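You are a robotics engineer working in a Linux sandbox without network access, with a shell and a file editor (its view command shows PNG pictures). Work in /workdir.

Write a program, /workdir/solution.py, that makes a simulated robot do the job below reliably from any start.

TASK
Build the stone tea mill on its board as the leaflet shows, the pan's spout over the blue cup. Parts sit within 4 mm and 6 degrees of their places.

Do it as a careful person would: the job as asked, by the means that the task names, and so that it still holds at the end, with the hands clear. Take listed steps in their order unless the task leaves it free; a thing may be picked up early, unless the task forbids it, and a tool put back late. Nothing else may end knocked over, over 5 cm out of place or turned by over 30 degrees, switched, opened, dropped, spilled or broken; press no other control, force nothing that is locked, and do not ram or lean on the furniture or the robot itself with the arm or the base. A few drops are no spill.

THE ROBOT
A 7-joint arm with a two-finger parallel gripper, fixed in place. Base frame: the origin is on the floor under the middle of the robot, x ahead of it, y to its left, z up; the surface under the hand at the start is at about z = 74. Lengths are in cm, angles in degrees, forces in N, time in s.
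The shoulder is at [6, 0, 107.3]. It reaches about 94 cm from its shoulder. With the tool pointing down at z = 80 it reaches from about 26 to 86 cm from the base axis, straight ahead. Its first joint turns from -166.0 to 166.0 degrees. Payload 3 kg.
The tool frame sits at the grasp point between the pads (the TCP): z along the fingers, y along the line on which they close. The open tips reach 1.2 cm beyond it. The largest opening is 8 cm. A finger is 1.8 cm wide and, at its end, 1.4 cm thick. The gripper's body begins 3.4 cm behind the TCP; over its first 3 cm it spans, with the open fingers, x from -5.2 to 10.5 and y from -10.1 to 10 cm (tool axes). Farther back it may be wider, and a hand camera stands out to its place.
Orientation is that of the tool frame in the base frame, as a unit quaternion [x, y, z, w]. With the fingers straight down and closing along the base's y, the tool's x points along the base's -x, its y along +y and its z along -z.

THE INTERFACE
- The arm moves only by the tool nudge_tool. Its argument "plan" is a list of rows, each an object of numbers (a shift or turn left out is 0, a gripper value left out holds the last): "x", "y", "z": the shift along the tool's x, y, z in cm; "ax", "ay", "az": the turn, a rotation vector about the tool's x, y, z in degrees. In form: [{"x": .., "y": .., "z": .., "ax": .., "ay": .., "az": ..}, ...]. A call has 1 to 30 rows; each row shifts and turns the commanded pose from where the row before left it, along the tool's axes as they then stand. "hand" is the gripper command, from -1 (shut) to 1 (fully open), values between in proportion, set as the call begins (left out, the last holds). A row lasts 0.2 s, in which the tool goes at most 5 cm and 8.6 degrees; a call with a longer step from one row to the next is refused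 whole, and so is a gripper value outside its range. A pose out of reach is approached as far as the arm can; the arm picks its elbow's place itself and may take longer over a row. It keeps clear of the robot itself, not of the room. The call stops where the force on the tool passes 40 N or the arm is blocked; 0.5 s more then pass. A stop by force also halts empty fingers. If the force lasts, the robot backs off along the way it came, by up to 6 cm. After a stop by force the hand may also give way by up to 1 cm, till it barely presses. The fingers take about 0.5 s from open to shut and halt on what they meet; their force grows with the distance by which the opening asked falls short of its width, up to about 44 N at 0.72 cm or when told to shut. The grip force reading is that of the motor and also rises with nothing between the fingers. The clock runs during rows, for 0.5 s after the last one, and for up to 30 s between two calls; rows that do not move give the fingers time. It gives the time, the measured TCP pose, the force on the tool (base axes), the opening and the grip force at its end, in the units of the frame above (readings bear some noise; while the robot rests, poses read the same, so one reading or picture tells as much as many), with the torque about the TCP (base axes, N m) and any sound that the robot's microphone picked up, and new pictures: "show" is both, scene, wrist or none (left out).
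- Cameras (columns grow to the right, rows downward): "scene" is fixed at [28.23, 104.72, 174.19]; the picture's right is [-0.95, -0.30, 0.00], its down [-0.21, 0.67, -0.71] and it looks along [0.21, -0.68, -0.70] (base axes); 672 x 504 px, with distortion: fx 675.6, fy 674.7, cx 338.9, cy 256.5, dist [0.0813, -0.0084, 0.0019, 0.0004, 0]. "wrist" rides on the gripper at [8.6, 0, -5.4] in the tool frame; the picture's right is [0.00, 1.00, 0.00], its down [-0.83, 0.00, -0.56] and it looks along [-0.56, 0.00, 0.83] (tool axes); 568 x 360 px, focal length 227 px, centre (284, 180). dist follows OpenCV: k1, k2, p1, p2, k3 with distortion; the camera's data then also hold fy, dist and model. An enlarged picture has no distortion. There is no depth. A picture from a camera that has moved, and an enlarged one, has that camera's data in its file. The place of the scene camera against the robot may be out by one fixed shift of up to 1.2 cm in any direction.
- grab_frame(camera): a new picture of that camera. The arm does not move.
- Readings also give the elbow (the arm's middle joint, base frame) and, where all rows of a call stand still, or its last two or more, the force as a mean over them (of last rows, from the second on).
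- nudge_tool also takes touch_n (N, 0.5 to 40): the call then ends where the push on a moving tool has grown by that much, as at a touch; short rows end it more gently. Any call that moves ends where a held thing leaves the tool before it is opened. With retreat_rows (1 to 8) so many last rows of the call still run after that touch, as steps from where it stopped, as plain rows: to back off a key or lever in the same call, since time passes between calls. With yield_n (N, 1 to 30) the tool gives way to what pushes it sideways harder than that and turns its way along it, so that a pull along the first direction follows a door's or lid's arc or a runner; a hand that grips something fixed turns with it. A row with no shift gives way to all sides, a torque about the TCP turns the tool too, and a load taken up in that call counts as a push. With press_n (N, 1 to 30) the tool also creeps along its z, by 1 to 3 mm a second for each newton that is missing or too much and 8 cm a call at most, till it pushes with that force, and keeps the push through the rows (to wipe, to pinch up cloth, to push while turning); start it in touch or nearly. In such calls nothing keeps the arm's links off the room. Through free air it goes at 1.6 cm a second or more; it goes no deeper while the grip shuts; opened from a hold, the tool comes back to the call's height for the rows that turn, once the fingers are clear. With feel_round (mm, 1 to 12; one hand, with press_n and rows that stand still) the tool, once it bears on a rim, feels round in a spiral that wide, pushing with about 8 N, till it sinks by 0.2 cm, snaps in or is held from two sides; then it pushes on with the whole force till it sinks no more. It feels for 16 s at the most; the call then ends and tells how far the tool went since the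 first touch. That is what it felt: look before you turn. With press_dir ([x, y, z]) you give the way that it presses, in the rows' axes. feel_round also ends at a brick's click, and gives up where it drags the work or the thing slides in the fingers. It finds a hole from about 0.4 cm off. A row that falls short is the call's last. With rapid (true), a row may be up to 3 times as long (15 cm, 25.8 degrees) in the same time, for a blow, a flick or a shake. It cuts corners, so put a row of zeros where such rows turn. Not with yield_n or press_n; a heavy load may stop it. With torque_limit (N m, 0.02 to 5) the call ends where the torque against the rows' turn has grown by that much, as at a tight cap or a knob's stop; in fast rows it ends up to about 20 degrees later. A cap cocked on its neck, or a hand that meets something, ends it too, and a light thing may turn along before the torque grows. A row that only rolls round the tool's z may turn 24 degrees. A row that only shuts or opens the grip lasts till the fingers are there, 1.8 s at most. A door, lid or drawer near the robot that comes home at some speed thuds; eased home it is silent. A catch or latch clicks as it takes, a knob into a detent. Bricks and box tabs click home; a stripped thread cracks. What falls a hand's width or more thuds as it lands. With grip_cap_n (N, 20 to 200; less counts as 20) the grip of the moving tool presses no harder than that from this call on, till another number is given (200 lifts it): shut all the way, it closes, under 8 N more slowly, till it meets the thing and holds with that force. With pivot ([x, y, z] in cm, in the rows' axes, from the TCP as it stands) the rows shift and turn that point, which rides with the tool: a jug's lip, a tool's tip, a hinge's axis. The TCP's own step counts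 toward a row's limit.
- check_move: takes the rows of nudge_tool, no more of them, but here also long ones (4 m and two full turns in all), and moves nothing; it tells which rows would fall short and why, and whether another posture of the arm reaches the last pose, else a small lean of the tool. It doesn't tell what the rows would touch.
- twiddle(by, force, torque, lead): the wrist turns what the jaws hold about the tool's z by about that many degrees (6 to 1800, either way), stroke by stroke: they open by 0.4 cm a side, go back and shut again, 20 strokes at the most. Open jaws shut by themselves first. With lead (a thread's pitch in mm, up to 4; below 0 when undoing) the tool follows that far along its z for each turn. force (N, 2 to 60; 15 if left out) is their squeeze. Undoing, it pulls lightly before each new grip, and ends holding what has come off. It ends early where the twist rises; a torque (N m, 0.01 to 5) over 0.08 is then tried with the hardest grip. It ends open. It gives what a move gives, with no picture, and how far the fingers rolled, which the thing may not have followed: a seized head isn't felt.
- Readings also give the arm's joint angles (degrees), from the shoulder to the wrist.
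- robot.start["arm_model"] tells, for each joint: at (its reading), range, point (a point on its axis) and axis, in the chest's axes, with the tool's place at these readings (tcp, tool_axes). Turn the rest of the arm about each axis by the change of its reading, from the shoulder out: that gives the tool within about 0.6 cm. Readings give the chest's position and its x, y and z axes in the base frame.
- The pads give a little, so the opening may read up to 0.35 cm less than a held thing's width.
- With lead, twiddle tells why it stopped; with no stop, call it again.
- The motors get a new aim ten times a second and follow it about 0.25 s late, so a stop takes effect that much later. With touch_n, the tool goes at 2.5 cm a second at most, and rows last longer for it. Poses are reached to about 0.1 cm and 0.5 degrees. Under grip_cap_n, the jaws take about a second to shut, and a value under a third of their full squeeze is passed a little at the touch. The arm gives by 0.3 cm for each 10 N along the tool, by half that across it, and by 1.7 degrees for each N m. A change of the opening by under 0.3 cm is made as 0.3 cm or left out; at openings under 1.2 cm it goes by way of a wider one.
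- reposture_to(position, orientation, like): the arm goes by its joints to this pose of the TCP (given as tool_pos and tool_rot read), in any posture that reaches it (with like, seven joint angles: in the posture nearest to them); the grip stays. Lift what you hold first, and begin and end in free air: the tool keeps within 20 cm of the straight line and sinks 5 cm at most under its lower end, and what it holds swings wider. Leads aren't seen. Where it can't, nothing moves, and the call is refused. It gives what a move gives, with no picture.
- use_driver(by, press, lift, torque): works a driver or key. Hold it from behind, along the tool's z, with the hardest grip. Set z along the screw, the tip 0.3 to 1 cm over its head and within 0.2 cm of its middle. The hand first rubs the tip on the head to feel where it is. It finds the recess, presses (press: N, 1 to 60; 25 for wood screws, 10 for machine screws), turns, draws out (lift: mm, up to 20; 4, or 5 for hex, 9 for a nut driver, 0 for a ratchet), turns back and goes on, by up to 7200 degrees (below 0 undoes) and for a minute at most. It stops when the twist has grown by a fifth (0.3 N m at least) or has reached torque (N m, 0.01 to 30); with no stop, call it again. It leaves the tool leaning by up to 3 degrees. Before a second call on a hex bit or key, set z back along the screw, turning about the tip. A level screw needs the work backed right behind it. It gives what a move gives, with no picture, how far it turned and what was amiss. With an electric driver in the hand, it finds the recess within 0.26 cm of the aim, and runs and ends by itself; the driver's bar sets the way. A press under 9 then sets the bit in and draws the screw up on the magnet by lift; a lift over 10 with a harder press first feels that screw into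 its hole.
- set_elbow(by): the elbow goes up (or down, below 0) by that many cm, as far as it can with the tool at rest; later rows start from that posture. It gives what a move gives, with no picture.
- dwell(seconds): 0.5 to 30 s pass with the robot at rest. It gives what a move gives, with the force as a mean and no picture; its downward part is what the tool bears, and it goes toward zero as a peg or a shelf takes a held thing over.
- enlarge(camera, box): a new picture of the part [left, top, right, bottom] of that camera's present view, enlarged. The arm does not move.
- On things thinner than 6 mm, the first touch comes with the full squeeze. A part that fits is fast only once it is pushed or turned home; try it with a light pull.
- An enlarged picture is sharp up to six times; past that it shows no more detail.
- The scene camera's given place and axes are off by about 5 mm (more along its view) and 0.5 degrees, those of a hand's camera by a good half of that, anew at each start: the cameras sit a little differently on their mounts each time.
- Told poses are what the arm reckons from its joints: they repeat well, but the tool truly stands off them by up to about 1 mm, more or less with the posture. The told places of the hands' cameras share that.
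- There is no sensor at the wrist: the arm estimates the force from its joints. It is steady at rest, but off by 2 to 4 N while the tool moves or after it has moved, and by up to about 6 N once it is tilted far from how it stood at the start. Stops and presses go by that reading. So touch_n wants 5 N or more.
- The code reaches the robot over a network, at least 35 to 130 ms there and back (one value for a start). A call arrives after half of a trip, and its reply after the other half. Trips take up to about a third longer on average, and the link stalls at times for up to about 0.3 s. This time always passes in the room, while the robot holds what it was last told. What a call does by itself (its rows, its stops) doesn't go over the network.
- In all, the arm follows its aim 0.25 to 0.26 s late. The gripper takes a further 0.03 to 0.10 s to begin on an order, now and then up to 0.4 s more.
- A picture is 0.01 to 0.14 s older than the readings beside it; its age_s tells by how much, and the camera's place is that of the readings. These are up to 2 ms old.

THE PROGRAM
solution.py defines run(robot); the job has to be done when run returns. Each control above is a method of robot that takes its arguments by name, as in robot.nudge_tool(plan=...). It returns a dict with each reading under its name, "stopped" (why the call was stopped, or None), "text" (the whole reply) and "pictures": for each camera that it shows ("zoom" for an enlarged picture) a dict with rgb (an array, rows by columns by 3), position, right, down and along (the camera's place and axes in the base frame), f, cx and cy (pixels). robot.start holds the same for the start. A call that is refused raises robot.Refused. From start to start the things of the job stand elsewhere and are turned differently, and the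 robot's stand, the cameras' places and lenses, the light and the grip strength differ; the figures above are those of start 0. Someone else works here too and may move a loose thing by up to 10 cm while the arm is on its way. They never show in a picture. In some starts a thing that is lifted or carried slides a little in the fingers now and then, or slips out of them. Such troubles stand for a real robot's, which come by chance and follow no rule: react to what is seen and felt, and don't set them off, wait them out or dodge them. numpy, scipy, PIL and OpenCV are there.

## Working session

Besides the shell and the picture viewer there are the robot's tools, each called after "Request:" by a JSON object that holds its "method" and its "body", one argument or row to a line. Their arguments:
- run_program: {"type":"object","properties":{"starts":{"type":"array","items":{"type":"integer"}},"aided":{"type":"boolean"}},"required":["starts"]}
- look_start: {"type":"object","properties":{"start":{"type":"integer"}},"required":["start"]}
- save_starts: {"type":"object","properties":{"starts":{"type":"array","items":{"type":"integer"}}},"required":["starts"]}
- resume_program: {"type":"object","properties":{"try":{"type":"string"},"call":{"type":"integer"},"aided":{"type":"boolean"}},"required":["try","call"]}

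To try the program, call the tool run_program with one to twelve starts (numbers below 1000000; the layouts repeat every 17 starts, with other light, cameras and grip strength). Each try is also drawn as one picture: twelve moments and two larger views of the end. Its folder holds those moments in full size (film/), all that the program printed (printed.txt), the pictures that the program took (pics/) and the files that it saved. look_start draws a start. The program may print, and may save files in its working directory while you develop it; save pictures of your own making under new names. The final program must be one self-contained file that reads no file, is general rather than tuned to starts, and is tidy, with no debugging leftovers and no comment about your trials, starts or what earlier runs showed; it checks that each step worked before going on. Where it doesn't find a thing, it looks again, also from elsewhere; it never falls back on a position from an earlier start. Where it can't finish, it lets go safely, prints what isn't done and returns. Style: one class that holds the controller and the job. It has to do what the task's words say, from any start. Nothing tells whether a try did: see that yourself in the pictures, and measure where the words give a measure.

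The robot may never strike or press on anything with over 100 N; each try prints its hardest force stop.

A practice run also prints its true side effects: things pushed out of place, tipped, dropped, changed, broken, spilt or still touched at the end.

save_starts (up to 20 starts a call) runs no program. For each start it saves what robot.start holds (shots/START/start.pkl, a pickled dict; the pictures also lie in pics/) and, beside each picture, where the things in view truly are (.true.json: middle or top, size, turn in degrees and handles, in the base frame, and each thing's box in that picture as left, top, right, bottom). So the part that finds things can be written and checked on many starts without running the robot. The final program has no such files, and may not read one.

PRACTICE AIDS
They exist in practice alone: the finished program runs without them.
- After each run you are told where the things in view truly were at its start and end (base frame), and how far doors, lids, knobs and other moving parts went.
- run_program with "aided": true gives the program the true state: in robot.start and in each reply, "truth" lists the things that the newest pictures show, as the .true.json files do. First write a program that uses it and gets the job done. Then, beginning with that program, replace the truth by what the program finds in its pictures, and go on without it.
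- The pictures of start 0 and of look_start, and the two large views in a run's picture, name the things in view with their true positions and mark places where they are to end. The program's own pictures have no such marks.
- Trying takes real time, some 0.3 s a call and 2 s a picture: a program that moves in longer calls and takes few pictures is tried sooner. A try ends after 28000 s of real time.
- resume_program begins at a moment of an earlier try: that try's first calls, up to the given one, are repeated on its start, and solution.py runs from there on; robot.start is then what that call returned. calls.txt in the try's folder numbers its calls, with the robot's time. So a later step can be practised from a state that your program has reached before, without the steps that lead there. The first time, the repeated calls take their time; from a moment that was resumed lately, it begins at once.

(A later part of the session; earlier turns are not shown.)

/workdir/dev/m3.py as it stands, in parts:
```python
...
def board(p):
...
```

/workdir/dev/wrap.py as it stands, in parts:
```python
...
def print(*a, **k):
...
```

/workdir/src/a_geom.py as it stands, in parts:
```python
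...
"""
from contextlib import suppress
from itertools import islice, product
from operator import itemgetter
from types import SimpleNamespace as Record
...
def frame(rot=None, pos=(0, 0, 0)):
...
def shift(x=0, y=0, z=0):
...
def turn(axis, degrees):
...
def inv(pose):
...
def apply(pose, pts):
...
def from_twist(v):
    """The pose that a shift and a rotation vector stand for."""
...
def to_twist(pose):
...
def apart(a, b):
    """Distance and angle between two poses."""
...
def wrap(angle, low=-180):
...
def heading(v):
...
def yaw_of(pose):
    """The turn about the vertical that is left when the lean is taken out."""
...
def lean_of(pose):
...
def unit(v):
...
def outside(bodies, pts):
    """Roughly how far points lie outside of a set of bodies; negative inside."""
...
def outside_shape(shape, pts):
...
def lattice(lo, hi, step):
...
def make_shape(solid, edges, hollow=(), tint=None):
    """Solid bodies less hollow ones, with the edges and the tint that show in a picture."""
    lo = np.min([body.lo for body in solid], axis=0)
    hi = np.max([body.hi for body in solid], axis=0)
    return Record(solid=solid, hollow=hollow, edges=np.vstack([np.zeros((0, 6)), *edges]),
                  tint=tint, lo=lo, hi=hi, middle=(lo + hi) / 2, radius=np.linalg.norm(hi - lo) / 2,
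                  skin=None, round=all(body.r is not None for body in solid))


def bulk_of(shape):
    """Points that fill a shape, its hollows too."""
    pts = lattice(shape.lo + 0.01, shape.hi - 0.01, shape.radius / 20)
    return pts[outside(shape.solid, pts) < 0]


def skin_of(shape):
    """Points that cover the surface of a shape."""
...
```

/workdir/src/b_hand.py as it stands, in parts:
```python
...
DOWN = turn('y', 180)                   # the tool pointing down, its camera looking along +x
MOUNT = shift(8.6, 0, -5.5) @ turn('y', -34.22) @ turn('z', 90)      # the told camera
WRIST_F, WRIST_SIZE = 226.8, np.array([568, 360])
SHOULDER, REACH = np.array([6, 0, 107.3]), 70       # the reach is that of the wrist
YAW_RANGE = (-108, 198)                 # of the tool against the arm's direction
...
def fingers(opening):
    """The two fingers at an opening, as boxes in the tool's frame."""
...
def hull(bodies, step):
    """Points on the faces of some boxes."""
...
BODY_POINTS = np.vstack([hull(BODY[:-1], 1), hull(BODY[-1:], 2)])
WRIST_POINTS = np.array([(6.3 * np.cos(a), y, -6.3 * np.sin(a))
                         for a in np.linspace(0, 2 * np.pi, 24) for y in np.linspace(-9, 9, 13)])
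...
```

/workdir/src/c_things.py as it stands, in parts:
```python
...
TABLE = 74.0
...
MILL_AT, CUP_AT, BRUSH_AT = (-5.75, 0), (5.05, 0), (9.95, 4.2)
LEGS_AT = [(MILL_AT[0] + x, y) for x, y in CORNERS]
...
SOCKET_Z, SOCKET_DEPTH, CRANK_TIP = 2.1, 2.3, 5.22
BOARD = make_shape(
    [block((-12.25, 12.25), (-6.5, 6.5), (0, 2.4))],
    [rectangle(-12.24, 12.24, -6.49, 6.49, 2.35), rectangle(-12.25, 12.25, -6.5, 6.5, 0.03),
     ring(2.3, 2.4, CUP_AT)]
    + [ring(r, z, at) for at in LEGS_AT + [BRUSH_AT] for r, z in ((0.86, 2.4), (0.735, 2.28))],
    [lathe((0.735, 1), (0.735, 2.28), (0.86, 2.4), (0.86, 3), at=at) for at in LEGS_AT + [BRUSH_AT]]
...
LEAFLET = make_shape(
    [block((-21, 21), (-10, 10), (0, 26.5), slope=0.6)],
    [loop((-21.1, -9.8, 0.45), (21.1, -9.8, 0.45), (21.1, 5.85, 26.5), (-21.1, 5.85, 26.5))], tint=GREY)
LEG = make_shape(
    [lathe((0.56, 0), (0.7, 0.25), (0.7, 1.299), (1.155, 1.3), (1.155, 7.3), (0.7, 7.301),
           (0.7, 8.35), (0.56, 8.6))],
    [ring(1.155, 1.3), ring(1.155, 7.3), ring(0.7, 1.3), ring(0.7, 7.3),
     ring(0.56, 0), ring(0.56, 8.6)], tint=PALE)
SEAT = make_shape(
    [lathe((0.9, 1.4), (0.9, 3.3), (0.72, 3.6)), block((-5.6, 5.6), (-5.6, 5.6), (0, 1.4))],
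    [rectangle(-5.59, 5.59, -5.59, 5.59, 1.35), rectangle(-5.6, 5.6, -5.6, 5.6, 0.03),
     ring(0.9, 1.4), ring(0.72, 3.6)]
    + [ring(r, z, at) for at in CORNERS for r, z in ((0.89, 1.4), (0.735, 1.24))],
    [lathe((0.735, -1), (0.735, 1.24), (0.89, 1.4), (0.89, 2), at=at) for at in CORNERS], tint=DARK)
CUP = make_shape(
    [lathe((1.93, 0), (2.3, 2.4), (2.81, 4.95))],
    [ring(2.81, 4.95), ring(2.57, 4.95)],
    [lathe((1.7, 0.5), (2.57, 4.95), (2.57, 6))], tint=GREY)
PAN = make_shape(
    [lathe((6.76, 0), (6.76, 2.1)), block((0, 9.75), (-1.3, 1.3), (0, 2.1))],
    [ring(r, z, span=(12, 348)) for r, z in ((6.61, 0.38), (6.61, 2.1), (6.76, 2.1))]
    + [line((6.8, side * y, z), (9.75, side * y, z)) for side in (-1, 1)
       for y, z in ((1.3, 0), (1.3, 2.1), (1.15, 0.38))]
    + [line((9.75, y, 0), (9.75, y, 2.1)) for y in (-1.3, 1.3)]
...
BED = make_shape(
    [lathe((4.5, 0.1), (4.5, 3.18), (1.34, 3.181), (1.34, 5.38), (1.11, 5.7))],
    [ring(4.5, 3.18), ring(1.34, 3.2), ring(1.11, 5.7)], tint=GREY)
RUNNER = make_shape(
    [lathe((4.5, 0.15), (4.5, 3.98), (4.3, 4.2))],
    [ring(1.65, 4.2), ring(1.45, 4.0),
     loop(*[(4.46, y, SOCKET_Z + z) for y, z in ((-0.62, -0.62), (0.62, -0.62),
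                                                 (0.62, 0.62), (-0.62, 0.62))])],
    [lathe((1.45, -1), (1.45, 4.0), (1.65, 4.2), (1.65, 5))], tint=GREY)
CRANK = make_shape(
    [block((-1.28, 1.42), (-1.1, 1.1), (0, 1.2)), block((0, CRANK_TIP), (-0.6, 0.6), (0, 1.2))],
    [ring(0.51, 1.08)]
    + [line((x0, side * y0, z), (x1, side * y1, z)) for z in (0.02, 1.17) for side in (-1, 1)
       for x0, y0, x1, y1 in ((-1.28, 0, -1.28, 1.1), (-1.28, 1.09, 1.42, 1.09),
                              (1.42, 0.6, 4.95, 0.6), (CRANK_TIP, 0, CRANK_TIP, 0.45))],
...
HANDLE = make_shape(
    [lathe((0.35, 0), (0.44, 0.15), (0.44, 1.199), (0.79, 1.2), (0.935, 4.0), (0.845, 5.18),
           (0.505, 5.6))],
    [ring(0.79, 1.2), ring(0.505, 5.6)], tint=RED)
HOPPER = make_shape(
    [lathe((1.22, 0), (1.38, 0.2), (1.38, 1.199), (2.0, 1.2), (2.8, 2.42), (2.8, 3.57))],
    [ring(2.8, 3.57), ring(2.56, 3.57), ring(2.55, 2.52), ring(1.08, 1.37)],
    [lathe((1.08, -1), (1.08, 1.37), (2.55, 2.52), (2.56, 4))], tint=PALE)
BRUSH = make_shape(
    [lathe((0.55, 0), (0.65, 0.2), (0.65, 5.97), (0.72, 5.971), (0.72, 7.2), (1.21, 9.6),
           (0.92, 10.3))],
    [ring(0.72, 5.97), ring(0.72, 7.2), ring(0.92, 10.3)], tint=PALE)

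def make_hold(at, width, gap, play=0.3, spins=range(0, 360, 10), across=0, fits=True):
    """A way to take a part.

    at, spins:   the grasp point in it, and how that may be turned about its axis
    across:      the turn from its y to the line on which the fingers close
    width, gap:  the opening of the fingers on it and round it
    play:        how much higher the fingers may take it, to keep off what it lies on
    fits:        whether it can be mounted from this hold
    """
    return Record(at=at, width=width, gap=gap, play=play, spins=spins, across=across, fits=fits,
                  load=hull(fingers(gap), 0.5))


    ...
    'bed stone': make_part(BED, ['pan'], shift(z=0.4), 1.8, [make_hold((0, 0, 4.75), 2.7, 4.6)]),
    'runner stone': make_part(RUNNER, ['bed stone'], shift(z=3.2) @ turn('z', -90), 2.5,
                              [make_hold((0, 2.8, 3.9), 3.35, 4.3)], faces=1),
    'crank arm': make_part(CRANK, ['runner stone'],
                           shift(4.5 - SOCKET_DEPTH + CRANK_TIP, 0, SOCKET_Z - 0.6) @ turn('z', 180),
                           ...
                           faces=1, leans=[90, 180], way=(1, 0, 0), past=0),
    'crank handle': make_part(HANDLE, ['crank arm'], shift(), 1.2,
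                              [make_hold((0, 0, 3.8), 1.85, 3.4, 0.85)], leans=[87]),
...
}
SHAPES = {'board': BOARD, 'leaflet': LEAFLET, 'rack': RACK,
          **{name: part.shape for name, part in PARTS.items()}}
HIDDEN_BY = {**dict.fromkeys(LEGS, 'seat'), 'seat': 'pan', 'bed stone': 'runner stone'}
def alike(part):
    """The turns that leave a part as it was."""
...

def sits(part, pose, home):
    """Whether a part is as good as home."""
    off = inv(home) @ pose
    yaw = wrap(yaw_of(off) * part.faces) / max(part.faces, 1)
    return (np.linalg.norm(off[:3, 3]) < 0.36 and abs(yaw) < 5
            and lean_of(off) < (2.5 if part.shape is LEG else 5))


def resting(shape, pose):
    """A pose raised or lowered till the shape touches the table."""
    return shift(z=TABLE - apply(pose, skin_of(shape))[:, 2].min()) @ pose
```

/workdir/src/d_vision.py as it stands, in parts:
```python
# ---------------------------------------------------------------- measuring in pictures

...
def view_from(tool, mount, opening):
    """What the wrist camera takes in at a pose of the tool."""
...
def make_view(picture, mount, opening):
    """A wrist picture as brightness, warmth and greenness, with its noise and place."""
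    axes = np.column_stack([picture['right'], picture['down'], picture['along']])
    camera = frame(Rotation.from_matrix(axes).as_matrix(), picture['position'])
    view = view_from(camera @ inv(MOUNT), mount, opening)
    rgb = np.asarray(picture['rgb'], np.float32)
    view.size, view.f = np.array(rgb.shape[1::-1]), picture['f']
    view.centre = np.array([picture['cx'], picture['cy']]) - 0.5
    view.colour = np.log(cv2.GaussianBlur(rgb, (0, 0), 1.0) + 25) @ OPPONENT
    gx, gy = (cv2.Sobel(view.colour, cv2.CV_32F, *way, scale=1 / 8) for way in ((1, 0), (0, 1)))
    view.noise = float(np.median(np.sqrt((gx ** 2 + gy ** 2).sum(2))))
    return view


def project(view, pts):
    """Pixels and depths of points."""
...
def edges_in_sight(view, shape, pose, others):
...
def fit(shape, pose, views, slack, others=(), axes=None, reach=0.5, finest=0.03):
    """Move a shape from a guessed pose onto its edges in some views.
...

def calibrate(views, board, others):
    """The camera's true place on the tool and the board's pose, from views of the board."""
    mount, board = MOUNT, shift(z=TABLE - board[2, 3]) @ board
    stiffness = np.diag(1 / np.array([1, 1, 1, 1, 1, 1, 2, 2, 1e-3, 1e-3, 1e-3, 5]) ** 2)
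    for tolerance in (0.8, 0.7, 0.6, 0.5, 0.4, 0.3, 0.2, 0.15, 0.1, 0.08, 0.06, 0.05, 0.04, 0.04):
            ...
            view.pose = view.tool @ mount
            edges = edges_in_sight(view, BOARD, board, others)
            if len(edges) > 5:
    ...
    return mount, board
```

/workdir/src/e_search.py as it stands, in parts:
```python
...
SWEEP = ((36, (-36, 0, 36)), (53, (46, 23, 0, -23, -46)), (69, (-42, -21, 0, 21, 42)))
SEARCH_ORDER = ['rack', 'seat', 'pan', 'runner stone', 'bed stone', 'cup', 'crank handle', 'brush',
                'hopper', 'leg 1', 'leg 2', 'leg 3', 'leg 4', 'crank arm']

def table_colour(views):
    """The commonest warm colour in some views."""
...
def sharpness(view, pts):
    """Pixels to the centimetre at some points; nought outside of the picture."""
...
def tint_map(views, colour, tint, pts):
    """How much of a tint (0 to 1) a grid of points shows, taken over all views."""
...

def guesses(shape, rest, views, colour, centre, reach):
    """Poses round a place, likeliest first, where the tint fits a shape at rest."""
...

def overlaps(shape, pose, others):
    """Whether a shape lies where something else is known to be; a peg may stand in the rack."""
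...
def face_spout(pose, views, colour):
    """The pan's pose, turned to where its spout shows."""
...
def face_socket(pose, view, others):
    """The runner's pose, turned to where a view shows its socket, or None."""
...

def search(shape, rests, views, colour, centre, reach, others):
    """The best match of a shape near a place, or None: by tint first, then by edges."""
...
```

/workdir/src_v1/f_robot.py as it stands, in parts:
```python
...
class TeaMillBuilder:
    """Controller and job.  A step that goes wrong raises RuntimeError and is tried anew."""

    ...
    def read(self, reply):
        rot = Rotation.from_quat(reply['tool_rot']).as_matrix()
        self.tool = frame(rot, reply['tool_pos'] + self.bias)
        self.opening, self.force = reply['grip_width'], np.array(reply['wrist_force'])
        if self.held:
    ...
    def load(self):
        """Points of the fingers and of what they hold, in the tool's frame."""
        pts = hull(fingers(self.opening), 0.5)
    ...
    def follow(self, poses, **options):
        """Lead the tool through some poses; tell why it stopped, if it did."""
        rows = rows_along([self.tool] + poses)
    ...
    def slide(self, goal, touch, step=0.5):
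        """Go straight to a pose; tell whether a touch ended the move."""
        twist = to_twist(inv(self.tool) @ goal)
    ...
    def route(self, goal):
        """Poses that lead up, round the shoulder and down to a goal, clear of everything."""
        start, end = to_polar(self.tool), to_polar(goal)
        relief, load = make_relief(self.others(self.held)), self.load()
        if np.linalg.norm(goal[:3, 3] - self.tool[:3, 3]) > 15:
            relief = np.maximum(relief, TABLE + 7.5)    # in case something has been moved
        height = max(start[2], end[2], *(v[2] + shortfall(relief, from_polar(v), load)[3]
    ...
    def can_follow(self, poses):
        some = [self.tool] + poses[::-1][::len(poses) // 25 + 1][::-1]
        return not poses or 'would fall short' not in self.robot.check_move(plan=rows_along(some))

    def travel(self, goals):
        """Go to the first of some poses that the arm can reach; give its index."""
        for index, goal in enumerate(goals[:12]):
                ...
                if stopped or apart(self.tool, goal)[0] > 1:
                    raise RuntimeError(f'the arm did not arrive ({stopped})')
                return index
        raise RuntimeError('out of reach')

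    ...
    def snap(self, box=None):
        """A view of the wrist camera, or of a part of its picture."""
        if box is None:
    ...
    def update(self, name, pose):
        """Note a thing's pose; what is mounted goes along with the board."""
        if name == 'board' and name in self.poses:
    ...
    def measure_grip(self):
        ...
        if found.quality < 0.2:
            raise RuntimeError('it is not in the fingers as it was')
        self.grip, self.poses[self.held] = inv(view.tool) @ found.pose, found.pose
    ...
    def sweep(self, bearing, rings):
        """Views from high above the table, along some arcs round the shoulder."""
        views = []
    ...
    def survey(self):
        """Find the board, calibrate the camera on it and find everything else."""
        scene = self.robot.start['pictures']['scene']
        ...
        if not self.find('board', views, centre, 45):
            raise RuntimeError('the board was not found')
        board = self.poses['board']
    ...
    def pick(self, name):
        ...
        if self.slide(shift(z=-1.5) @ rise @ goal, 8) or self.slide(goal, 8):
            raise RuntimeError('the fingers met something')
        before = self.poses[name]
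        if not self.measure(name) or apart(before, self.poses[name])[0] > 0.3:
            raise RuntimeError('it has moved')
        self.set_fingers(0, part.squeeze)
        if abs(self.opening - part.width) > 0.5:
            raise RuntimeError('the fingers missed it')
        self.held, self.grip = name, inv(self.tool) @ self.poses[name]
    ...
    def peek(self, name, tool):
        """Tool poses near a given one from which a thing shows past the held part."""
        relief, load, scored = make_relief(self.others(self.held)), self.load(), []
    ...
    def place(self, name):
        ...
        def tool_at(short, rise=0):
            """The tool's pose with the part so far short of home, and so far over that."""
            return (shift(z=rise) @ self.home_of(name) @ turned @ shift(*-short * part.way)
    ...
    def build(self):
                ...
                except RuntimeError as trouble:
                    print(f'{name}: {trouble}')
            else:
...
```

```bash
cd /workdir; python - <<'E'
p='src/c_things.py'; s=open(p).read()
a=s.index("def make_hold("); b=s.index("SHAPES = {")
s=s[:a]+'''def make_hold(at, width, gap, play=0.3, leans=(), spins=range(0, 360, 10), across=0, fits=True):
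    """A way to take a part.

    at, spins:   the grasp point in it, and how that may be turned about its axis
    across:      the turn from its y to the line on which the fingers close
    width, gap:  the opening of the fingers on it and round it
    play:        how much higher the fingers may take it, to keep off what it lies on
    leans:       the turns about the fingers' line at which it rests, besides upright
    fits:        whether it can be mounted from this hold
    """
    return Record(at=at, width=width, gap=gap, play=play, leans=(0, *leans), spins=spins,
                  across=across, fits=fits, load=hull(fingers(gap), 0.5))


def make_part(shape, needs, home, entry, holds, faces=0, way=(0, 0, -1), past=0.3, squeeze=200):
    """How a part goes onto the mill.

    needs, home: what has to be there, and its pose in the frame of the first of those
    faces:       how many turns of it look alike (0: all)
    way, entry:  the direction in which it goes in, and how deep
    past:        how far beyond its home it is pushed, unless it is felt to be there
    squeeze:     the most that the fingers may press it
    """
    return Record(shape=shape, needs=needs, on=needs[0], home=home, entry=entry, holds=holds,
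                  faces=faces, way=np.array(way), past=past, squeeze=squeeze)


LEGS = ['leg 1', 'leg 2', 'leg 3', 'leg 4']
END_FOR_END = shift(z=LEG.hi[2]) @ turn('y', 180)
IN_SOCKET = shift(4.5 - SOCKET_DEPTH + CRANK_TIP, 0, SOCKET_Z - 0.6) @ turn('z', 180)
PARTS = {           # in the leaflet's order
    **{name: make_part(LEG, ['board'], shift(*at, 1.1), 1.3,
                       [make_hold((0, 0, z), 2.3, 4.2, 0.7, [90]) for z in (6.3, 2.3, 4.3)])
       for name, at in zip(LEGS, LEGS_AT)},
    'seat': make_part(SEAT, ['board', *LEGS], shift(*MILL_AT, 8.4), 1.3,
                      [make_hold((0, 0, 3), 1.8, 3.6)], faces=4),
    'cup': make_part(CUP, ['board'], shift(*CUP_AT, 0.9), 1.5,
                     [make_hold((0, 0, z), width, 7.2, 0.3, [80, 180])
                      for z, width in ((4.3, 5.6), (2, 4.8))], squeeze=25),
    'pan': make_part(PAN, ['seat', 'cup'], shift(z=1.4), 2.2,
                     [make_hold((0, 6.68, 2.05), 0.25, 1.8, spins=range(-50, 240, 10))], faces=1),
    'bed stone': make_part(BED, ['pan'], shift(z=0.4), 1.8, [make_hold((0, 0, 4.75), 2.7, 4.6)]),
    'runner stone': make_part(RUNNER, ['bed stone'], shift(z=3.2) @ turn('z', -90), 2.5,
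                              [make_hold((0, 2.8, 3.9), 3.35, 4.3)], faces=1),
    'crank arm': make_part(CRANK, ['runner stone'], IN_SOCKET, SOCKET_DEPTH,
                           [make_hold((0, 0, 1.5), 2.2, 3.6, spins=[0]),
                            make_hold((3.2, 0, 0.6), 1.2, 3, 1.15, [180], [0], fits=False),
                            make_hold((1.97, 0, 0.6), 6.5, 8, 1.15, [90, 180], [0], 90, False)],
                           faces=1, way=(1, 0, 0), past=0),
    'crank handle': make_part(HANDLE, ['crank arm'], shift(), 1.2,
                              [make_hold((0, 0, 3.8), 1.85, 3.4, 0.85, [87])]),
    'hopper': make_part(HOPPER, ['runner stone'], shift(z=3), 1.2,
                        [make_hold((0, 0, 3.1), 5.6, 7.2, 0.6, [57, 180])], squeeze=25),
    'brush': make_part(BRUSH, ['board'], shift(*BRUSH_AT, 0.9), 1.5,
                       [make_hold((0, 0, z), width, 3.8, 0.8, [87])
                        for z, width in ((7.3, 1.6), (4.8, 1.3))]),
}
'''+s[b:]
a=s.index("def sits("); b=s.index("def resting(")
s=s[:a]+'''def misfit(part, pose, home):
    """How far a part is out of its seat, off to the side of it, leaning and turned."""
    off = inv(home) @ pose
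    depth = off[:3, 3] @ part.way
    return np.array([-depth, np.linalg.norm(off[:3, 3] - depth * part.way), lean_of(off),
                     wrap(yaw_of(off) * part.faces) / max(part.faces, 1)])


def sits(part, pose, home):
    return (np.abs(misfit(part, pose, home)) < (0.33, 0.55, 2.5 if part.shape is LEG else 4.5, 5)).all()


'''+s[b:]
open(p,'w').write(s)

p='src/e_search.py'; s=open(p).read()
a=s.index("def guesses("); b=s.index("def overlaps(")
s=s[:a]+'''def upright_guesses(shape, views, colour, centre, reach):
    """Poses round a place, likeliest first, where the tint fits a shape that stands on the table."""
    share, levels = np.histogram(bulk_of(shape)[:, 2], 6)
    level = np.average(levels[1:] + levels[:-1], weights=(share / share.max()) ** 4) / 2
    if shape is LEAFLET:
        level = 0.5                 # only its foot stands out against the table
    span = np.linalg.norm(bulk_of(shape)[:, :2] - shape.middle[:2], axis=1).max()
    rest, cell = shift(*-shape.middle[:2], TABLE), 0.35 if span < 10 else 0.6

    def grid(half):
        ticks = cell * np.arange(-(half // cell), half // cell + 1)
        return np.dstack([*np.meshgrid(ticks, ticks), np.full((len(ticks),) * 2, TABLE + level)])

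    pts, around = grid(reach + span + 2) + (*centre[:2], 0), grid(span + 2)
    shown = tint_map(views, colour, shape.tint, pts)
    best, yaws = np.zeros(shown.shape), np.zeros(shown.shape)
    for yaw in [0] if shape.round else range(0, 360, 6):
        gap = outside(shape.solid, apply(inv(turn('z', yaw) @ rest), around))
        inner, outer = gap < 0, (gap > 0.7) & (gap < 2)
        score = cv2.filter2D(shown, -1, inner / inner.sum() - outer / outer.sum())
        yaws[score > best], best = yaw, np.maximum(best, score)
    best[np.linalg.norm(pts[..., :2] - centre[:2], axis=-1) > reach] = 0
    while best.max() > 0.1:
        at = np.unravel_index(best.argmax(), best.shape)
        place = shift(*pts[at][:2]) @ turn('z', yaws[at])
        yield best[at], [place @ turn('z', end) @ rest for end in ([0] if shape.round else [0, 180])]
        best[np.linalg.norm(pts - pts[at], axis=-1) < np.clip(span, 1.5, 6)] = 0


def tumbled_guesses(shape, views, colour, centre, reach, others, random):
    """Poses round a place, likeliest first, where the tint fits a shape at any lean and height."""
    cell, corner = 0.4, np.r_[centre[:2] - reach, TABLE - 1]
    size = (np.array([2 * reach, 2 * reach, 24]) / cell).astype(int)
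    pts = corner + cell * np.indices(size).reshape(3, -1).T
    shown = tint_map(views, colour, shape.tint, pts.reshape(-1, size[2], 3)).ravel() ** 1.5
    gap = pts[:, 2] - TABLE
    for other, place in others:
        near = np.linalg.norm(pts - apply(place, other.middle), axis=1) < other.radius + 2
        gap[near] = np.minimum(gap[near], outside_shape(other, apply(inv(place), pts[near])))
    shown[gap < 0] = 0
    filled = shown + np.clip(gap + 0.2, -0.6, 0)
    probes = shape.middle + shape.radius * random.uniform(-1.5, 1.5, (60000, 3))
    depth = outside(shape.solid, probes)
    inner, outer = (probes[chosen][:110] - shape.middle
                    for chosen in (depth < 0, (depth > 0.5) & (depth < 1.4)))

    def look_up(volume, body, rots, middles):
        index = (middles[:, None] + body @ rots.as_matrix().transpose(0, 2, 1) - corner) / cell + 0.5
        return volume[np.ravel_multi_index(index.astype(int).T, size, mode='clip')]

    odds = shown.astype(float) ** 2 * (gap < 2 + shape.radius) + 1e-12
    middles = pts[random.choice(len(pts), 8000, p=odds / odds.sum())]
    leans = np.r_[np.zeros(2000), np.full(2000, 90), random.uniform(0, 180, 4000)]
    rots = Rotation.from_euler('zyz', np.c_[random.uniform(0, 360, 8000), leans,
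                                            random.uniform(0, 360, 8000)], degrees=True)
    for spread in np.geomspace(0.5, 0.06, 12):
        score = (look_up(filled, inner, rots, middles).mean(0)
                 - look_up(shown, outer, rots, middles).mean(0)
                 - 0.2 * np.maximum(look_up(gap, inner, rots, middles).min(0) - 0.5, 0))
        kinds = np.c_[middles / max(2.5, shape.radius), 1.5 * rots.apply((0, 0, 1))].round()
        order = np.argsort(-score)
        best = order[np.sort(np.unique(kinds[order], axis=0, return_index=True)[1])][:150]
        found = [(score[i], frame(rots[i].as_matrix(), middles[i])) for i in best]
        parents = np.repeat(best, 20)
        steps = random.normal(0, spread, (len(parents), 6)) * (np.arange(len(parents)) % 20 > 0)[:, None]
        middles = middles[parents] + 2 * steps[:, :3]
        rots = Rotation.from_rotvec(0.7 * steps[:, 3:]) * rots[parents]
    flips = [shift(), turn('x', 180)] + [turn('y', 180), turn('z', 180)] * (shape is CRANK)
    marks, taken = np.r_[[shape.hi * (0, 0, 1), shape.lo * (not shape.round)]] - shape.middle, []
    for score, pose in found:
        if score > 0.03 and all(np.abs(apply(pose, marks) - old).max() > 0.9 for old in taken):
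            taken.append(apply(pose, marks))
            yield score, [pose @ flip @ shift(*-shape.middle) for flip in flips]


'''+s[b:]
a=s.index("def search(")
s=s[:a]+'''def search(shape, guesses, views, colour, slack, others):
    """Of some guesses by tint, the one that the edges bear out best, or None."""
    best = None
    free = (guess for guess in guesses if not overlaps(shape, guess[1][0], others))
    for tint, poses in islice(free, 10):
        middle = apply(poses[0], shape.middle)
        near = sorted(views, key=lambda view: -sharpness(view, middle))[:int(5 + shape.radius)]
        if shape is PAN:
            poses = [face_spout(fit(shape, pose, near, slack, reach=1).pose, near, colour)
                     for pose in poses]
        if shape is LEAFLET:
            poses = [pose for pose in poses if pose[:2, 1] @ pose[:2, 3] > 0]
        for pose in poses:
            found = fit(shape, pose, near, slack, others,
                        reach=max(0.7, shape.radius / 15), finest=0.1)
            found.tint, found.merit = tint, found.quality * tint ** 0.5
            if (found.count > 30 and (best is None or found.merit > best.merit)
                    and not overlaps(shape, found.pose, others)):
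                best = found
    return best


'''
s=s.replace("""'hopper', 'leg 1', 'leg 2', 'leg 3', 'leg 4', 'crank arm']""","""'hopper', *LEGS, 'crank arm']
LEVEL, FREE = np.array([1, 1, 0.05, 0.01, 0.01, 4]), np.array([1, 1, 0.5, 6, 6, 6])    # slacks
SEEN = 0.33                         # the least quality of a fit that is believed""")
open(p,'w').write(s)
p='src/a_geom.py'; s=open(p).read()
s=s.replace("skin=None, round=","skin=None, bulk=None, round=")
s=s.replace("""    pts = lattice(shape.lo + 0.01, shape.hi - 0.01, shape.radius / 20)
    return pts[outside(shape.solid, pts) < 0]
""","""    if shape.bulk is None:
        pts = lattice(shape.lo + 0.01, shape.hi - 0.01, shape.radius / 20)
        shape.bulk = pts[outside(shape.solid, pts) < 0]
    return shape.bulk
""")
s=s.replace("from contextlib import suppress\n","from collections import Counter\nfrom contextlib import suppress\n")
s=s.replace("from operator import itemgetter","from operator import attrgetter")
open(p,'w').write(s)
E
cat > src/f_room.py <<'E'
# ---------------------------------------------------------------- room to move

CELL, MARGINS, FLOOR = 0.25, (0.15, 0.5, 1.0, 1.6, 2.4), TABLE + 0.25
LANES = list(product((0, -10, 10), (0, -7, 7, 14, 21)))     # bulges in bearing and radius


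def to_polar(tool):
    """A tool pose as bearing, radius, height, turn against the arm and lean."""
    arm, upright = tool[:2, 3] - SHOULDER[:2], tool @ DOWN
    yaw = yaw_of(upright)
    lean = to_twist(turn('z', -yaw) @ upright)[3:5]
    return np.array([heading(arm), np.hypot(*arm), tool[2, 3], wrap(yaw - heading(arm), -135), *lean])


def from_polar(v):
    return (shift(*SHOULDER[:2]) @ turn('z', v[0]) @ shift(v[1], 0, v[2]) @ turn('z', v[3])
            @ from_twist([0, 0, 0, *v[4:], 0]) @ DOWN)


def paced(path, step):
    """Poses along a line of polar poses, at most a step apart and slow at both ends."""
    poses = [from_polar(v) for v in path]
    spent = np.cumsum([0] + [max(way / step, angle / 7.5) + 1e-6
                             for way, angle in map(apart, poses, poses[1:])])
    rows = np.arange(1, np.ceil(spent[-1]) + 3)
    done = np.cumsum(np.minimum(3, np.minimum(rows, rows[::-1])))
    return [from_polar([np.interp(share * spent[-1], spent, column) for column in np.transpose(path)])
            for share in done / done[-1] if spent[-1] > 0.01]


def rows_along(poses):
    return [dict(zip(('x', 'y', 'z', 'ax', 'ay', 'az'), to_twist(inv(a) @ b).tolist()))
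            for a, b in zip(poses, poses[1:])]


def wrist_of(tool):
    """The frame of the arm's wrist, which sits behind the hand and towards the elbow."""
    up, flange = -tool[:3, 2], apply(tool, (0, 0, -20.7))
    towards = flange - SHOULDER - (0, 0, 25)
    out = unit(towards - up * (towards @ up))
    return frame(np.column_stack([out, np.cross(up, out), up]), flange - 8.8 * out)


def within_reach(tool):
    arm = tool[:2, 3] - SHOULDER[:2]
    return (tool[2, 2] < -0.15
            and YAW_RANGE[0] < wrap(yaw_of(tool @ DOWN) - heading(arm), -135) < YAW_RANGE[1]
            and 18 < np.linalg.norm(wrist_of(tool)[:3, 3] - SHOULDER) < REACH)


def cells(pts):
    return tuple(np.clip(pts[:, :2] / CELL + 480.5, 0, 959).astype(int).T)


def height_map(things):
    heights = np.zeros((960, 960), np.float32)
    for shape, pose in things:
        pts = apply(pose, skin_of(shape))
        np.maximum.at(heights, cells(pts), pts[:, 2])
    return heights


def lies_on(upper, lower):
    """Whether one (shape, pose) pair is over another."""
    top, bottom = height_map([upper]), height_map([lower])
    return np.sign(top - bottom)[(top > 0) & (bottom > 0)].sum() > 8


def make_relief(things):
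    """A map of the heights of some things, with a layer grown by each of the margins."""
    heights, layers = height_map(things), []
    for margin in MARGINS:
        disc = cv2.getStructuringElement(cv2.MORPH_ELLIPSE, (2 * round(margin / CELL) + 1,) * 2)
        layers.append(np.maximum(cv2.dilate(heights, disc) + margin, FLOOR))
    return np.dstack(layers)


def shortfall(relief, tool, load):
    """How far the hand, with more points in its frame, must rise to keep each margin."""
    pts = np.vstack([apply(tool, np.vstack([BODY_POINTS, load])),
                     apply(wrist_of(tool), WRIST_POINTS)])
    return (relief[cells(pts)] - pts[:, 2:]).max(0)


def rate(relief, tool, load, play=0):
    """A pose of the tool, raised by up to some play, with a cost for being cramped or awkward."""
    if not within_reach(tool):
        return Record(cost=np.inf, tool=tool)
    short, polar = shortfall(relief, tool, load), to_polar(tool)
    lift = max(short[0], 0)
    cost = ((short > lift) @ (0, 8, 3, 1, 0.3) + 3 * lift
            + np.hypot(*polar[4:]) / 7 + ((polar[3] - 30) / 150) ** 2)
    return Record(cost=np.inf if lift > play else cost, tool=shift(z=lift) @ tool)


def cheapest(options):
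    """The options that can be had, by their cost."""
    return sorted((option for option in options if option.cost < np.inf), key=attrgetter('cost'))


def way_out(pose):
    """The direction in which the fingers come off a part: along it if it stands, else up."""
    return pose[:3, 2] * np.sign(pose[2, 2]) if abs(pose[2, 2]) > 0.7 else np.array([0, 0, 1.0])


def clear_of(shape, pose, tool):
    """A tool pose drawn back till the fingers are off a part."""
    way = way_out(pose)
    top = (apply(pose, skin_of(shape)) @ way).max()
    return shift(*way * (top - tool[:3, 3] @ way + 2)) @ tool


def grips_of(part, hold, pose):
    """Poses of the tool in a part's frame that come from above and keep the hand off it."""
    way, hand = way_out(pose), np.vstack([hold.load[::3], BODY_POINTS[BODY_POINTS[:, 2] > -7]])
    for spin, flip in product(hold.spins, (0, 180) if part.faces == 1 else (0,)):
        level = turn('z', spin) @ shift(*hold.at) @ turn('z', hold.across + flip)
        if abs((pose @ level)[:3, 1] @ way) < (0.5 if len(hold.spins) == 1 else 0.09):
            for pitch in range(-180, 180, 10):
                grip = level @ turn('y', pitch) @ DOWN
                if (pose @ grip)[2, 2] < -0.45 and outside_shape(part.shape, apply(grip, hand)).min() > 0.05:
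                    yield grip


def rests_of(part, hold, grip):
    """Poses in which a gripped part may be put on the table, each with a cost for its lean."""
    level = turn('z', 90 - heading(grip[:2, 1])) @ shift(*-part.shape.middle)
    return [Record(cost=25 + abs(lean) / 3, pose=resting(part.shape, turn('y', lean) @ level))
            for lean in {side * lean for lean in hold.leans for side in (-1, 1)} - {-180}]


E
cat > src/g_robot.py <<'E'
# ---------------------------------------------------------------- the job

class TeaMillBuilder:
    """Controller and job.  A step that goes wrong raises RuntimeError and is tried anew."""

    def __init__(self, robot):
        self.robot = robot
        self.mount = MOUNT              # the camera's place on the tool
        self.bias = np.zeros(3)         # of the told tool place against the camera's
        self.colour = None              # of the table
        self.area = None                # the outline of the stretch of table that is in use
        self.poses = {}                 # of every thing that is known, by name
        self.lost = {}                  # the point where each missing thing was last
        self.mounted = []               # the parts that sit on the mill
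        self.focus = None               # the point where the hand last worked
        self.held = None                # the part in the fingers,
        self.hold = None                # how it was taken
        self.grip = None                # and its pose in the tool's frame
        self.doubt = 0                  # how much choices vary, so that a failed one isn't repeated
        self.random = np.random.default_rng(0)
        self.read(robot.start)

    # ------------------------------------------------------------ what is known

    def thing(self, name):
        return SHAPES[name], self.poses[name]

    def others(self, *names):
        return [self.thing(name) for name in self.poses if name not in names]

    def middle(self, name):
        return apply(self.poses[name], SHAPES[name].middle)

    def home_of(self, name):
        return self.poses[PARTS[name].on] @ PARTS[name].home

    def inland(self, point):
        """How far a point is inside of the stretch of table that is in use."""
        return cv2.pointPolygonTest(self.area, (float(point[0]), float(point[1])), True)

    def update(self, name, pose):
        """Note a thing's pose; what is mounted goes along with the board."""
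        if name == 'board':
            for part in self.mounted:
                self.poses[part] = pose @ inv(self.poses[name]) @ self.poses[part]
        if name in LEGS and pose[2, 2] < 0:
            pose = pose @ END_FOR_END
        if lean_of(pose) < 2.5 and abs(pose[2, 3] - TABLE) < 0.25:
            pose = shift(*pose[:2, 3], TABLE) @ turn('z', yaw_of(pose))
        self.poses[name] = pose
        self.lost.pop(name, None)

    def lose(self, name):
        self.lost[name] = self.middle(name)
        del self.poses[name]
        if name == self.held:
            self.held = None

    def accept(self, name):
        """Count a part as mounted if it sits at home on all that it needs; tell whether it does."""
        part = PARTS[name]
        if name == self.held or name not in self.poses or set(part.needs) - {'board', *self.mounted}:
            return False
        pose, home = self.poses[name], self.home_of(name)
        if part.shape is RUNNER and self.crank_in_runner():
            home = shift(*home[:3, 3]) @ turn('z', yaw_of(pose))
        if not sits(part, pose, home):
            return False
        if part.shape is not CRANK and part.shape is not HANDLE:    # those two may sag
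            yaw = yaw_of(pose if part.faces == 1 else self.poses['board'])
            self.poses[name] = shift(*pose[:2, 3], home[2, 3]) @ turn('z', yaw)
        self.mounted.append(name)
        return True

    def crank_in_runner(self):
        """Whether the crank sits in the runner, which then is turned as the crank is."""
        if 'crank arm' not in self.poses or self.held == 'crank arm':
            return False
        crank, runner = self.poses['crank arm'], self.poses['runner stone']
        runner = runner @ turn('z', yaw_of(inv(runner @ IN_SOCKET) @ crank))
        if not sits(PARTS['crank arm'], crank, runner @ IN_SOCKET):
            return False
        self.poses['runner stone'] = runner
        return True

    # ------------------------------------------------------------ moving

    def read(self, reply):
        rot = Rotation.from_quat(reply['tool_rot']).as_matrix()
        self.tool, self.opening = frame(rot, reply['tool_pos'] + self.bias), reply['grip_width']
        if self.held:
            self.poses[self.held] = self.tool @ self.grip
            self.focus = self.middle(self.held)
            if 'left the tool' in str(reply['stopped']) or self.opening < self.hold.width - 1:
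                self.lose(self.held)
                raise RuntimeError('it slipped out of the fingers')
        return reply['stopped']

    def load(self):
        """Points of the fingers and of what they hold, in the tool's frame."""
        pts = hull(fingers(self.opening), 0.5)
        if self.held:
            pts = np.vstack([pts, apply(self.grip, skin_of(SHAPES[self.held])[::11])])
        return pts

    def follow(self, poses, **options):
        """Lead the tool through some poses; tell why it stopped, if it did."""
        rows = rows_along([self.tool] + poses)
        for first in range(0, len(rows), 30):
            stopped = self.read(self.robot.nudge_tool(plan=rows[first:first + 30], **options))
            if stopped:
                return stopped
        return None

    def slide(self, goal, touch, step=0.5):
        """Go straight to a pose; tell whether a touch ended the move."""
        twist = to_twist(inv(self.tool) @ goal)
        count = int(max(np.linalg.norm(twist[:3]) / step, np.linalg.norm(twist[3:]) / 4)) + 1
        poses = [self.tool @ from_twist(twist * (i + 1) / count) for i in range(count)]
        return bool(self.follow(poses, touch_n=touch))

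    def glide(self, goal):
        """Go gently to a pose close by."""
        if self.follow(paced([to_polar(self.tool), to_polar(goal)], 1)):
            raise RuntimeError('the hand was stopped')

    def set_fingers(self, opening, squeeze=200):
        self.follow([self.tool], hand=opening / 4 - 1, grip_cap_n=squeeze)

    def route(self, goal):
        """Poses that lead up, round the shoulder and down to a goal, clear of everything.

        The empty hand goes high.  A part is carried slowly and low, round tall things
        and well inside of the table.
        """
        start, end = to_polar(self.tool), to_polar(goal)
        far = np.linalg.norm(goal[:2, 3] - self.tool[:2, 3]) > 15
        relief = np.maximum(make_relief(self.others(self.held)),
                            TABLE + (11 if far and not self.held else 2))
        load, share, lanes = self.load(), np.linspace(0, 1, 30)[:, None], []
        for bulge in LANES if far and self.held else LANES[:1]:
            path = start + share * (end - start) + np.sin(np.pi * share) * (*bulge, 0, 0, 0, 0)
            poses = [from_polar(v) for v in path]
            least = path[:, 2] + [shortfall(relief, pose, load)[3] for pose in poses]
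            least[[0, -1]] = np.maximum(least, path[:, 2])[[0, -1]]
            if self.held:
                steps = np.r_[0, np.linalg.norm(np.diff([pose[:2, 3] for pose in poses], axis=0), axis=1)]
                way = np.cumsum(steps)
                path[:, 2] = (least - np.abs(way - way[:, None])).max(1)
                cost = steps @ [1 + 0.3 * (z - TABLE) + 1.5 * max(6 - self.inland(pose[:2, 3]), 0)
                                + 50 * (not within_reach(pose)) for z, pose in zip(path[:, 2], poses)]
            else:
                path[:, 2], cost = least.max(), 0
            lanes.append(Record(cost=cost, path=path))
        path = cheapest(lanes)[0].path
        return [pose for leg in ([start, path[0]], path, [path[-1], end])
                for pose in paced(leg, 2 if self.held else 4.5)]

    def can_follow(self, poses):
        some = [self.tool] + poses[::-1][::len(poses) // 29 + 1][::-1]
        return not poses or 'would fall short' not in self.robot.check_move(plan=rows_along(some))

    def travel(self, goals):
        """Go to the first of some poses that the arm can reach; give its index."""
        for index, goal in enumerate(goals[:16]):
            poses = self.route(goal)
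            if self.can_follow(poses):
                stopped = self.follow(poses)
                if stopped or apart(self.tool, goal)[0] > 1:
                    raise RuntimeError(f'the arm did not arrive ({stopped})')
                return index
        raise RuntimeError('out of reach')

    # ------------------------------------------------------------ looking

    def snap(self, box=None):
        """A view of the wrist camera, or of a part of its picture."""
        if box is None:
            picture = self.robot.grab_frame(camera='wrist')['pictures']['wrist']
        else:
            picture = self.robot.enlarge(camera='wrist', box=box)['pictures']['zoom']
        view = make_view(picture, self.mount, self.opening)
        self.bias += 0.3 * (view.tool - self.tool)[:3, 3]
        self.tool = view.tool
        return view

    def zoom(self, pts, border):
        """A view that is enlarged round some points."""
        pixels, depth = project(view_from(self.tool, self.mount, self.opening), pts)
        border = border * WRIST_F / np.median(depth)
        lo, hi = (pixels.min(0) - border).clip(0), np.minimum(pixels.max(0) + border, WRIST_SIZE)
        size = WRIST_SIZE * max(0.2, *(hi - lo) / WRIST_SIZE)
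        if size[0] > 0.8 * WRIST_SIZE[0]:
            return self.snap()
        corner = np.clip((lo + hi - size) / 2, 0, WRIST_SIZE - size)
        return self.snap(np.r_[corner, corner + size].astype(int).tolist())

    def look(self, name):
        return self.zoom(apply(self.poses[name], skin_of(SHAPES[name])[::11]), 1.2)

    def view_point(self, point, swing, distance, slant):
        """Bring the camera to a side of a point, counted from the robot's; tell whether it got there."""
        relief, load, poses = make_relief(self.others(self.held)), self.load(), []
        bearing = heading(SHOULDER - point) + swing
        place = apply(shift(*point) @ turn('z', bearing) @ turn('y', slant), (0, 0, distance))
        for pitch, yaw in product((0, -15, -30, 15), (0, 25, -25, 50, -50)):
            tool = (shift(*place) @ turn('z', bearing + 180 + yaw) @ turn('y', pitch) @ DOWN
                    @ shift(*-self.mount[:3, 3]))
            tool = shift(z=max(0, shortfall(relief, tool, load)[-1])) @ tool
            poses += [tool] * bool(within_reach(tool))
        with suppress(RuntimeError):
            return self.travel(poses) >= 0
        return False

    def refine(self, name, views, slack=None):
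        """Fit a thing to some views; tell whether it is seen there, or None if it can't be."""
        shape, pose = self.thing(name)
        if slack is None:
            slack = LEVEL if lean_of(pose) < 0.1 else FREE / 2
        found = fit(shape, pose, views, slack, self.others(name), reach=0.6)
        if found.count < 40:
            return None
        if found.quality > SEEN:
            self.update(name, found.pose)
        return found.quality > SEEN

    def measure(self, name, slack=None):
        """Refine a thing's pose from where the camera is; tell how far it was off."""
        before = self.middle(name)
        if self.refine(name, [self.look(name)], slack) is False:
            raise RuntimeError(f'the {name} is not where it was')
        return np.linalg.norm(self.middle(name) - before)

    def measure_grip(self):
        """Measure how the held part sits in the fingers, where it may have slid or swung."""
        view, shape, best = self.look(self.held), SHAPES[self.held], None
        for swing, slip in product((0, -15, 15, -30, 30), (0, 0.8)):
            guess = shift(z=-slip) @ view.tool @ turn('y', swing) @ self.grip
            found = fit(shape, guess, [view], np.array([0.5, 0.1, 0.5, 3, 6, 3]),
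                        axes=view.tool, reach=0.4)
            if found.count >= 40 and (best is None or found.quality > best.quality + 0.03):
                best = found
            if best and best.quality > 0.5:
                break
        if best is None or best.quality < SEEN:
            if self.opening < 0.6:
                self.lose(self.held)
            raise RuntimeError('it is not in the fingers as it was')
        self.grip, self.poses[self.held] = inv(view.tool) @ best.pose, best.pose

    def find_upright(self, name, views, centre, reach):
        """Search some views for a thing that stands on the table; tell whether it was found."""
        shape = SHAPES[name]
        found = search(shape, upright_guesses(shape, views, self.colour, centre, reach), views,
                       self.colour, LEVEL * (1, 1, 10 if shape.round else 1, 1, 1, 1), self.others(name))
        if found is None or found.merit < 0.17:
            return False
        self.update(name, found.pose)
        return True

    def find_tumbled(self, name, views, centre):
        """Search some views for a part that may lie anyhow; tell whether it was found."""
        shape, others = SHAPES[name], self.others(name, self.held)
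        guesses = tumbled_guesses(shape, views, self.colour, centre, 22, others, self.random)
        found = search(shape, guesses, views, self.colour, 2 * FREE, others)
        if found is None:
            return False
        found = fit(shape, found.pose, views, FREE, others, reach=0.3)
        if found.quality > SEEN + 0.05:
            self.update(name, found.pose)
        return name in self.poses

    def sweep(self, bearing):
        """Views from high above the table, along some arcs round the shoulder."""
        views = []
        for radius, swings in SWEEP:
            for swing in swings:
                with suppress(RuntimeError):
                    self.travel([from_polar([bearing + swing, radius, TABLE + 32, 0, 0, 0])])
                    views += [self.snap(box) for box in (None, [14, 0, 298, 180], [270, 0, 554, 180])]
        return views

    def survey(self):
        """Find the board, calibrate the camera on it and find everything else."""
        scene = self.robot.start['pictures']['scene']
        eye, along = np.array(scene['position']), np.array(scene['along'])
        centre = eye + along * (TABLE - eye[2]) / along[2]
        views = []
        for swing in (0, 35, -35):
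            views += self.sweep(heading(centre - SHOULDER) + swing)
            self.colour = table_colour(views)
            if self.find_upright('board', views, centre, 45 + abs(swing)):
                break
        else:
            raise RuntimeError('the board was not found')
        middle, behind = self.middle('board'), apply(self.poses['board'], (0, 30, 0))
        self.find_upright('leaflet', views, behind, 30)
        close = [self.snap() for swing in (-80, 0, 90) if self.view_point(middle, swing, 25, 30)]
        views += close
        self.mount, self.poses['board'] = calibrate(views, self.poses['board'])
        self.find_upright('leaflet', views, behind, 30)
        for name in SEARCH_ORDER:
            if not self.find_upright(name, views, middle, 65) and name in PARTS:
                self.lost[name] = middle
        self.area = cv2.convexHull(np.vstack([apply(pose, skin_of(shape))[:, :2]
                                              for shape, pose in self.others()]).astype(np.float32))

    def review(self, point, follow=3):
        """Look at a place from all round, and bring what is known of the things there up to date."""
        top = make_relief(self.others(self.held))[cells(point[None])].max()
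        point = np.r_[point[:2], (TABLE + top) / 2 + 1]
        views = [view for swing in (-120, -60, 0, 70, 140) if self.view_point(point, swing, 27, 33)
                 for view in (self.snap(), self.zoom(point[None], 10.5))]
        found, sound = [], {self.held}
        for _ in range(2):
            found += [name for name in list(self.lost) if self.find_tumbled(name, views, point)]
            for name in ['board', 'rack', 'leaflet', *reversed(PARTS)]:
                if (name not in self.poses or name in sound
                        or np.linalg.norm(self.middle(name) - point) > 18 + SHAPES[name].radius):
                    continue
                if name not in PARTS:
                    if self.refine(name, views) is False:
                        self.find_upright(name, views, self.middle(name), 15)
                elif self.is_covered(name, sound):
                    pass
                elif self.refine(name, views, FREE / 2) is False:
                    self.lose(name)
                    continue
                sound.add(name)
        self.mounted = []
        for name in PARTS:
            self.accept(name)
        for name in found:
            if follow and name in self.poses and np.linalg.norm((self.middle(name) - point)[:2]) > 9:
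                self.lose(name)
                self.review(self.lost[name], follow - 1)

    def is_covered(self, name, sound):
        """Whether a mounted part is hidden under one that was just seen to be in its place."""
        cover = HIDDEN_BY.get(name)
        if cover not in sound or cover not in self.mounted or PARTS[cover].on not in self.poses:
            return False
        off = misfit(PARTS[cover], self.poses[cover], self.home_of(cover))
        return (np.abs(off[:3]) < (0.33, 0.55, 2.5)).all()

    def seek(self, name):
        """Look for a missing part in ever farther places."""
        lo, hi = self.area.min((0, 1)), self.area.max((0, 1))
        places = [np.r_[place, TABLE] for place in lattice(lo, hi, 22) if self.inland(place) > -12]
        last = self.lost[name]
        for place in [last] + sorted(places, key=lambda place: np.linalg.norm(place - last)):
            self.review(place)
            if name in self.poses:
                return True
        return False

    def find_socket(self):
        """Go round the runner till its socket shows; tell whether it did."""
        name = 'runner stone'
        for swing in (0, -80, 80, 160, -130, 40, -40, 120):
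            if self.view_point(self.middle(name), swing, 20, 45):
                view = self.look(name)
                if self.refine(name, [view]) is False:
                    raise RuntimeError(f'the {name} is not where it was')
                pose = face_socket(self.poses[name], view, self.others(name))
                if pose is not None:
                    self.poses[name] = pose
                    self.refine(name, [view])
                    return True
        return False

    # ------------------------------------------------------------ planning

    def homes(self, name, hold, grip, relief):
        """The ways in which a gripped part can go home, the best first."""
        home, options = self.home_of(name), []
        for turned in alike(PARTS[name]) if hold.fits else []:
            option = rate(relief, home @ turned @ grip, hold.load)
            option.turned = turned
            options.append(option)
        return cheapest(options)

    def plan(self, name, aside, without=None):
        """Grips with room both where a part is and where it goes, the best first.

        A part goes aside if that is asked for, or to be taken anew if no grip lets it go home.
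        """
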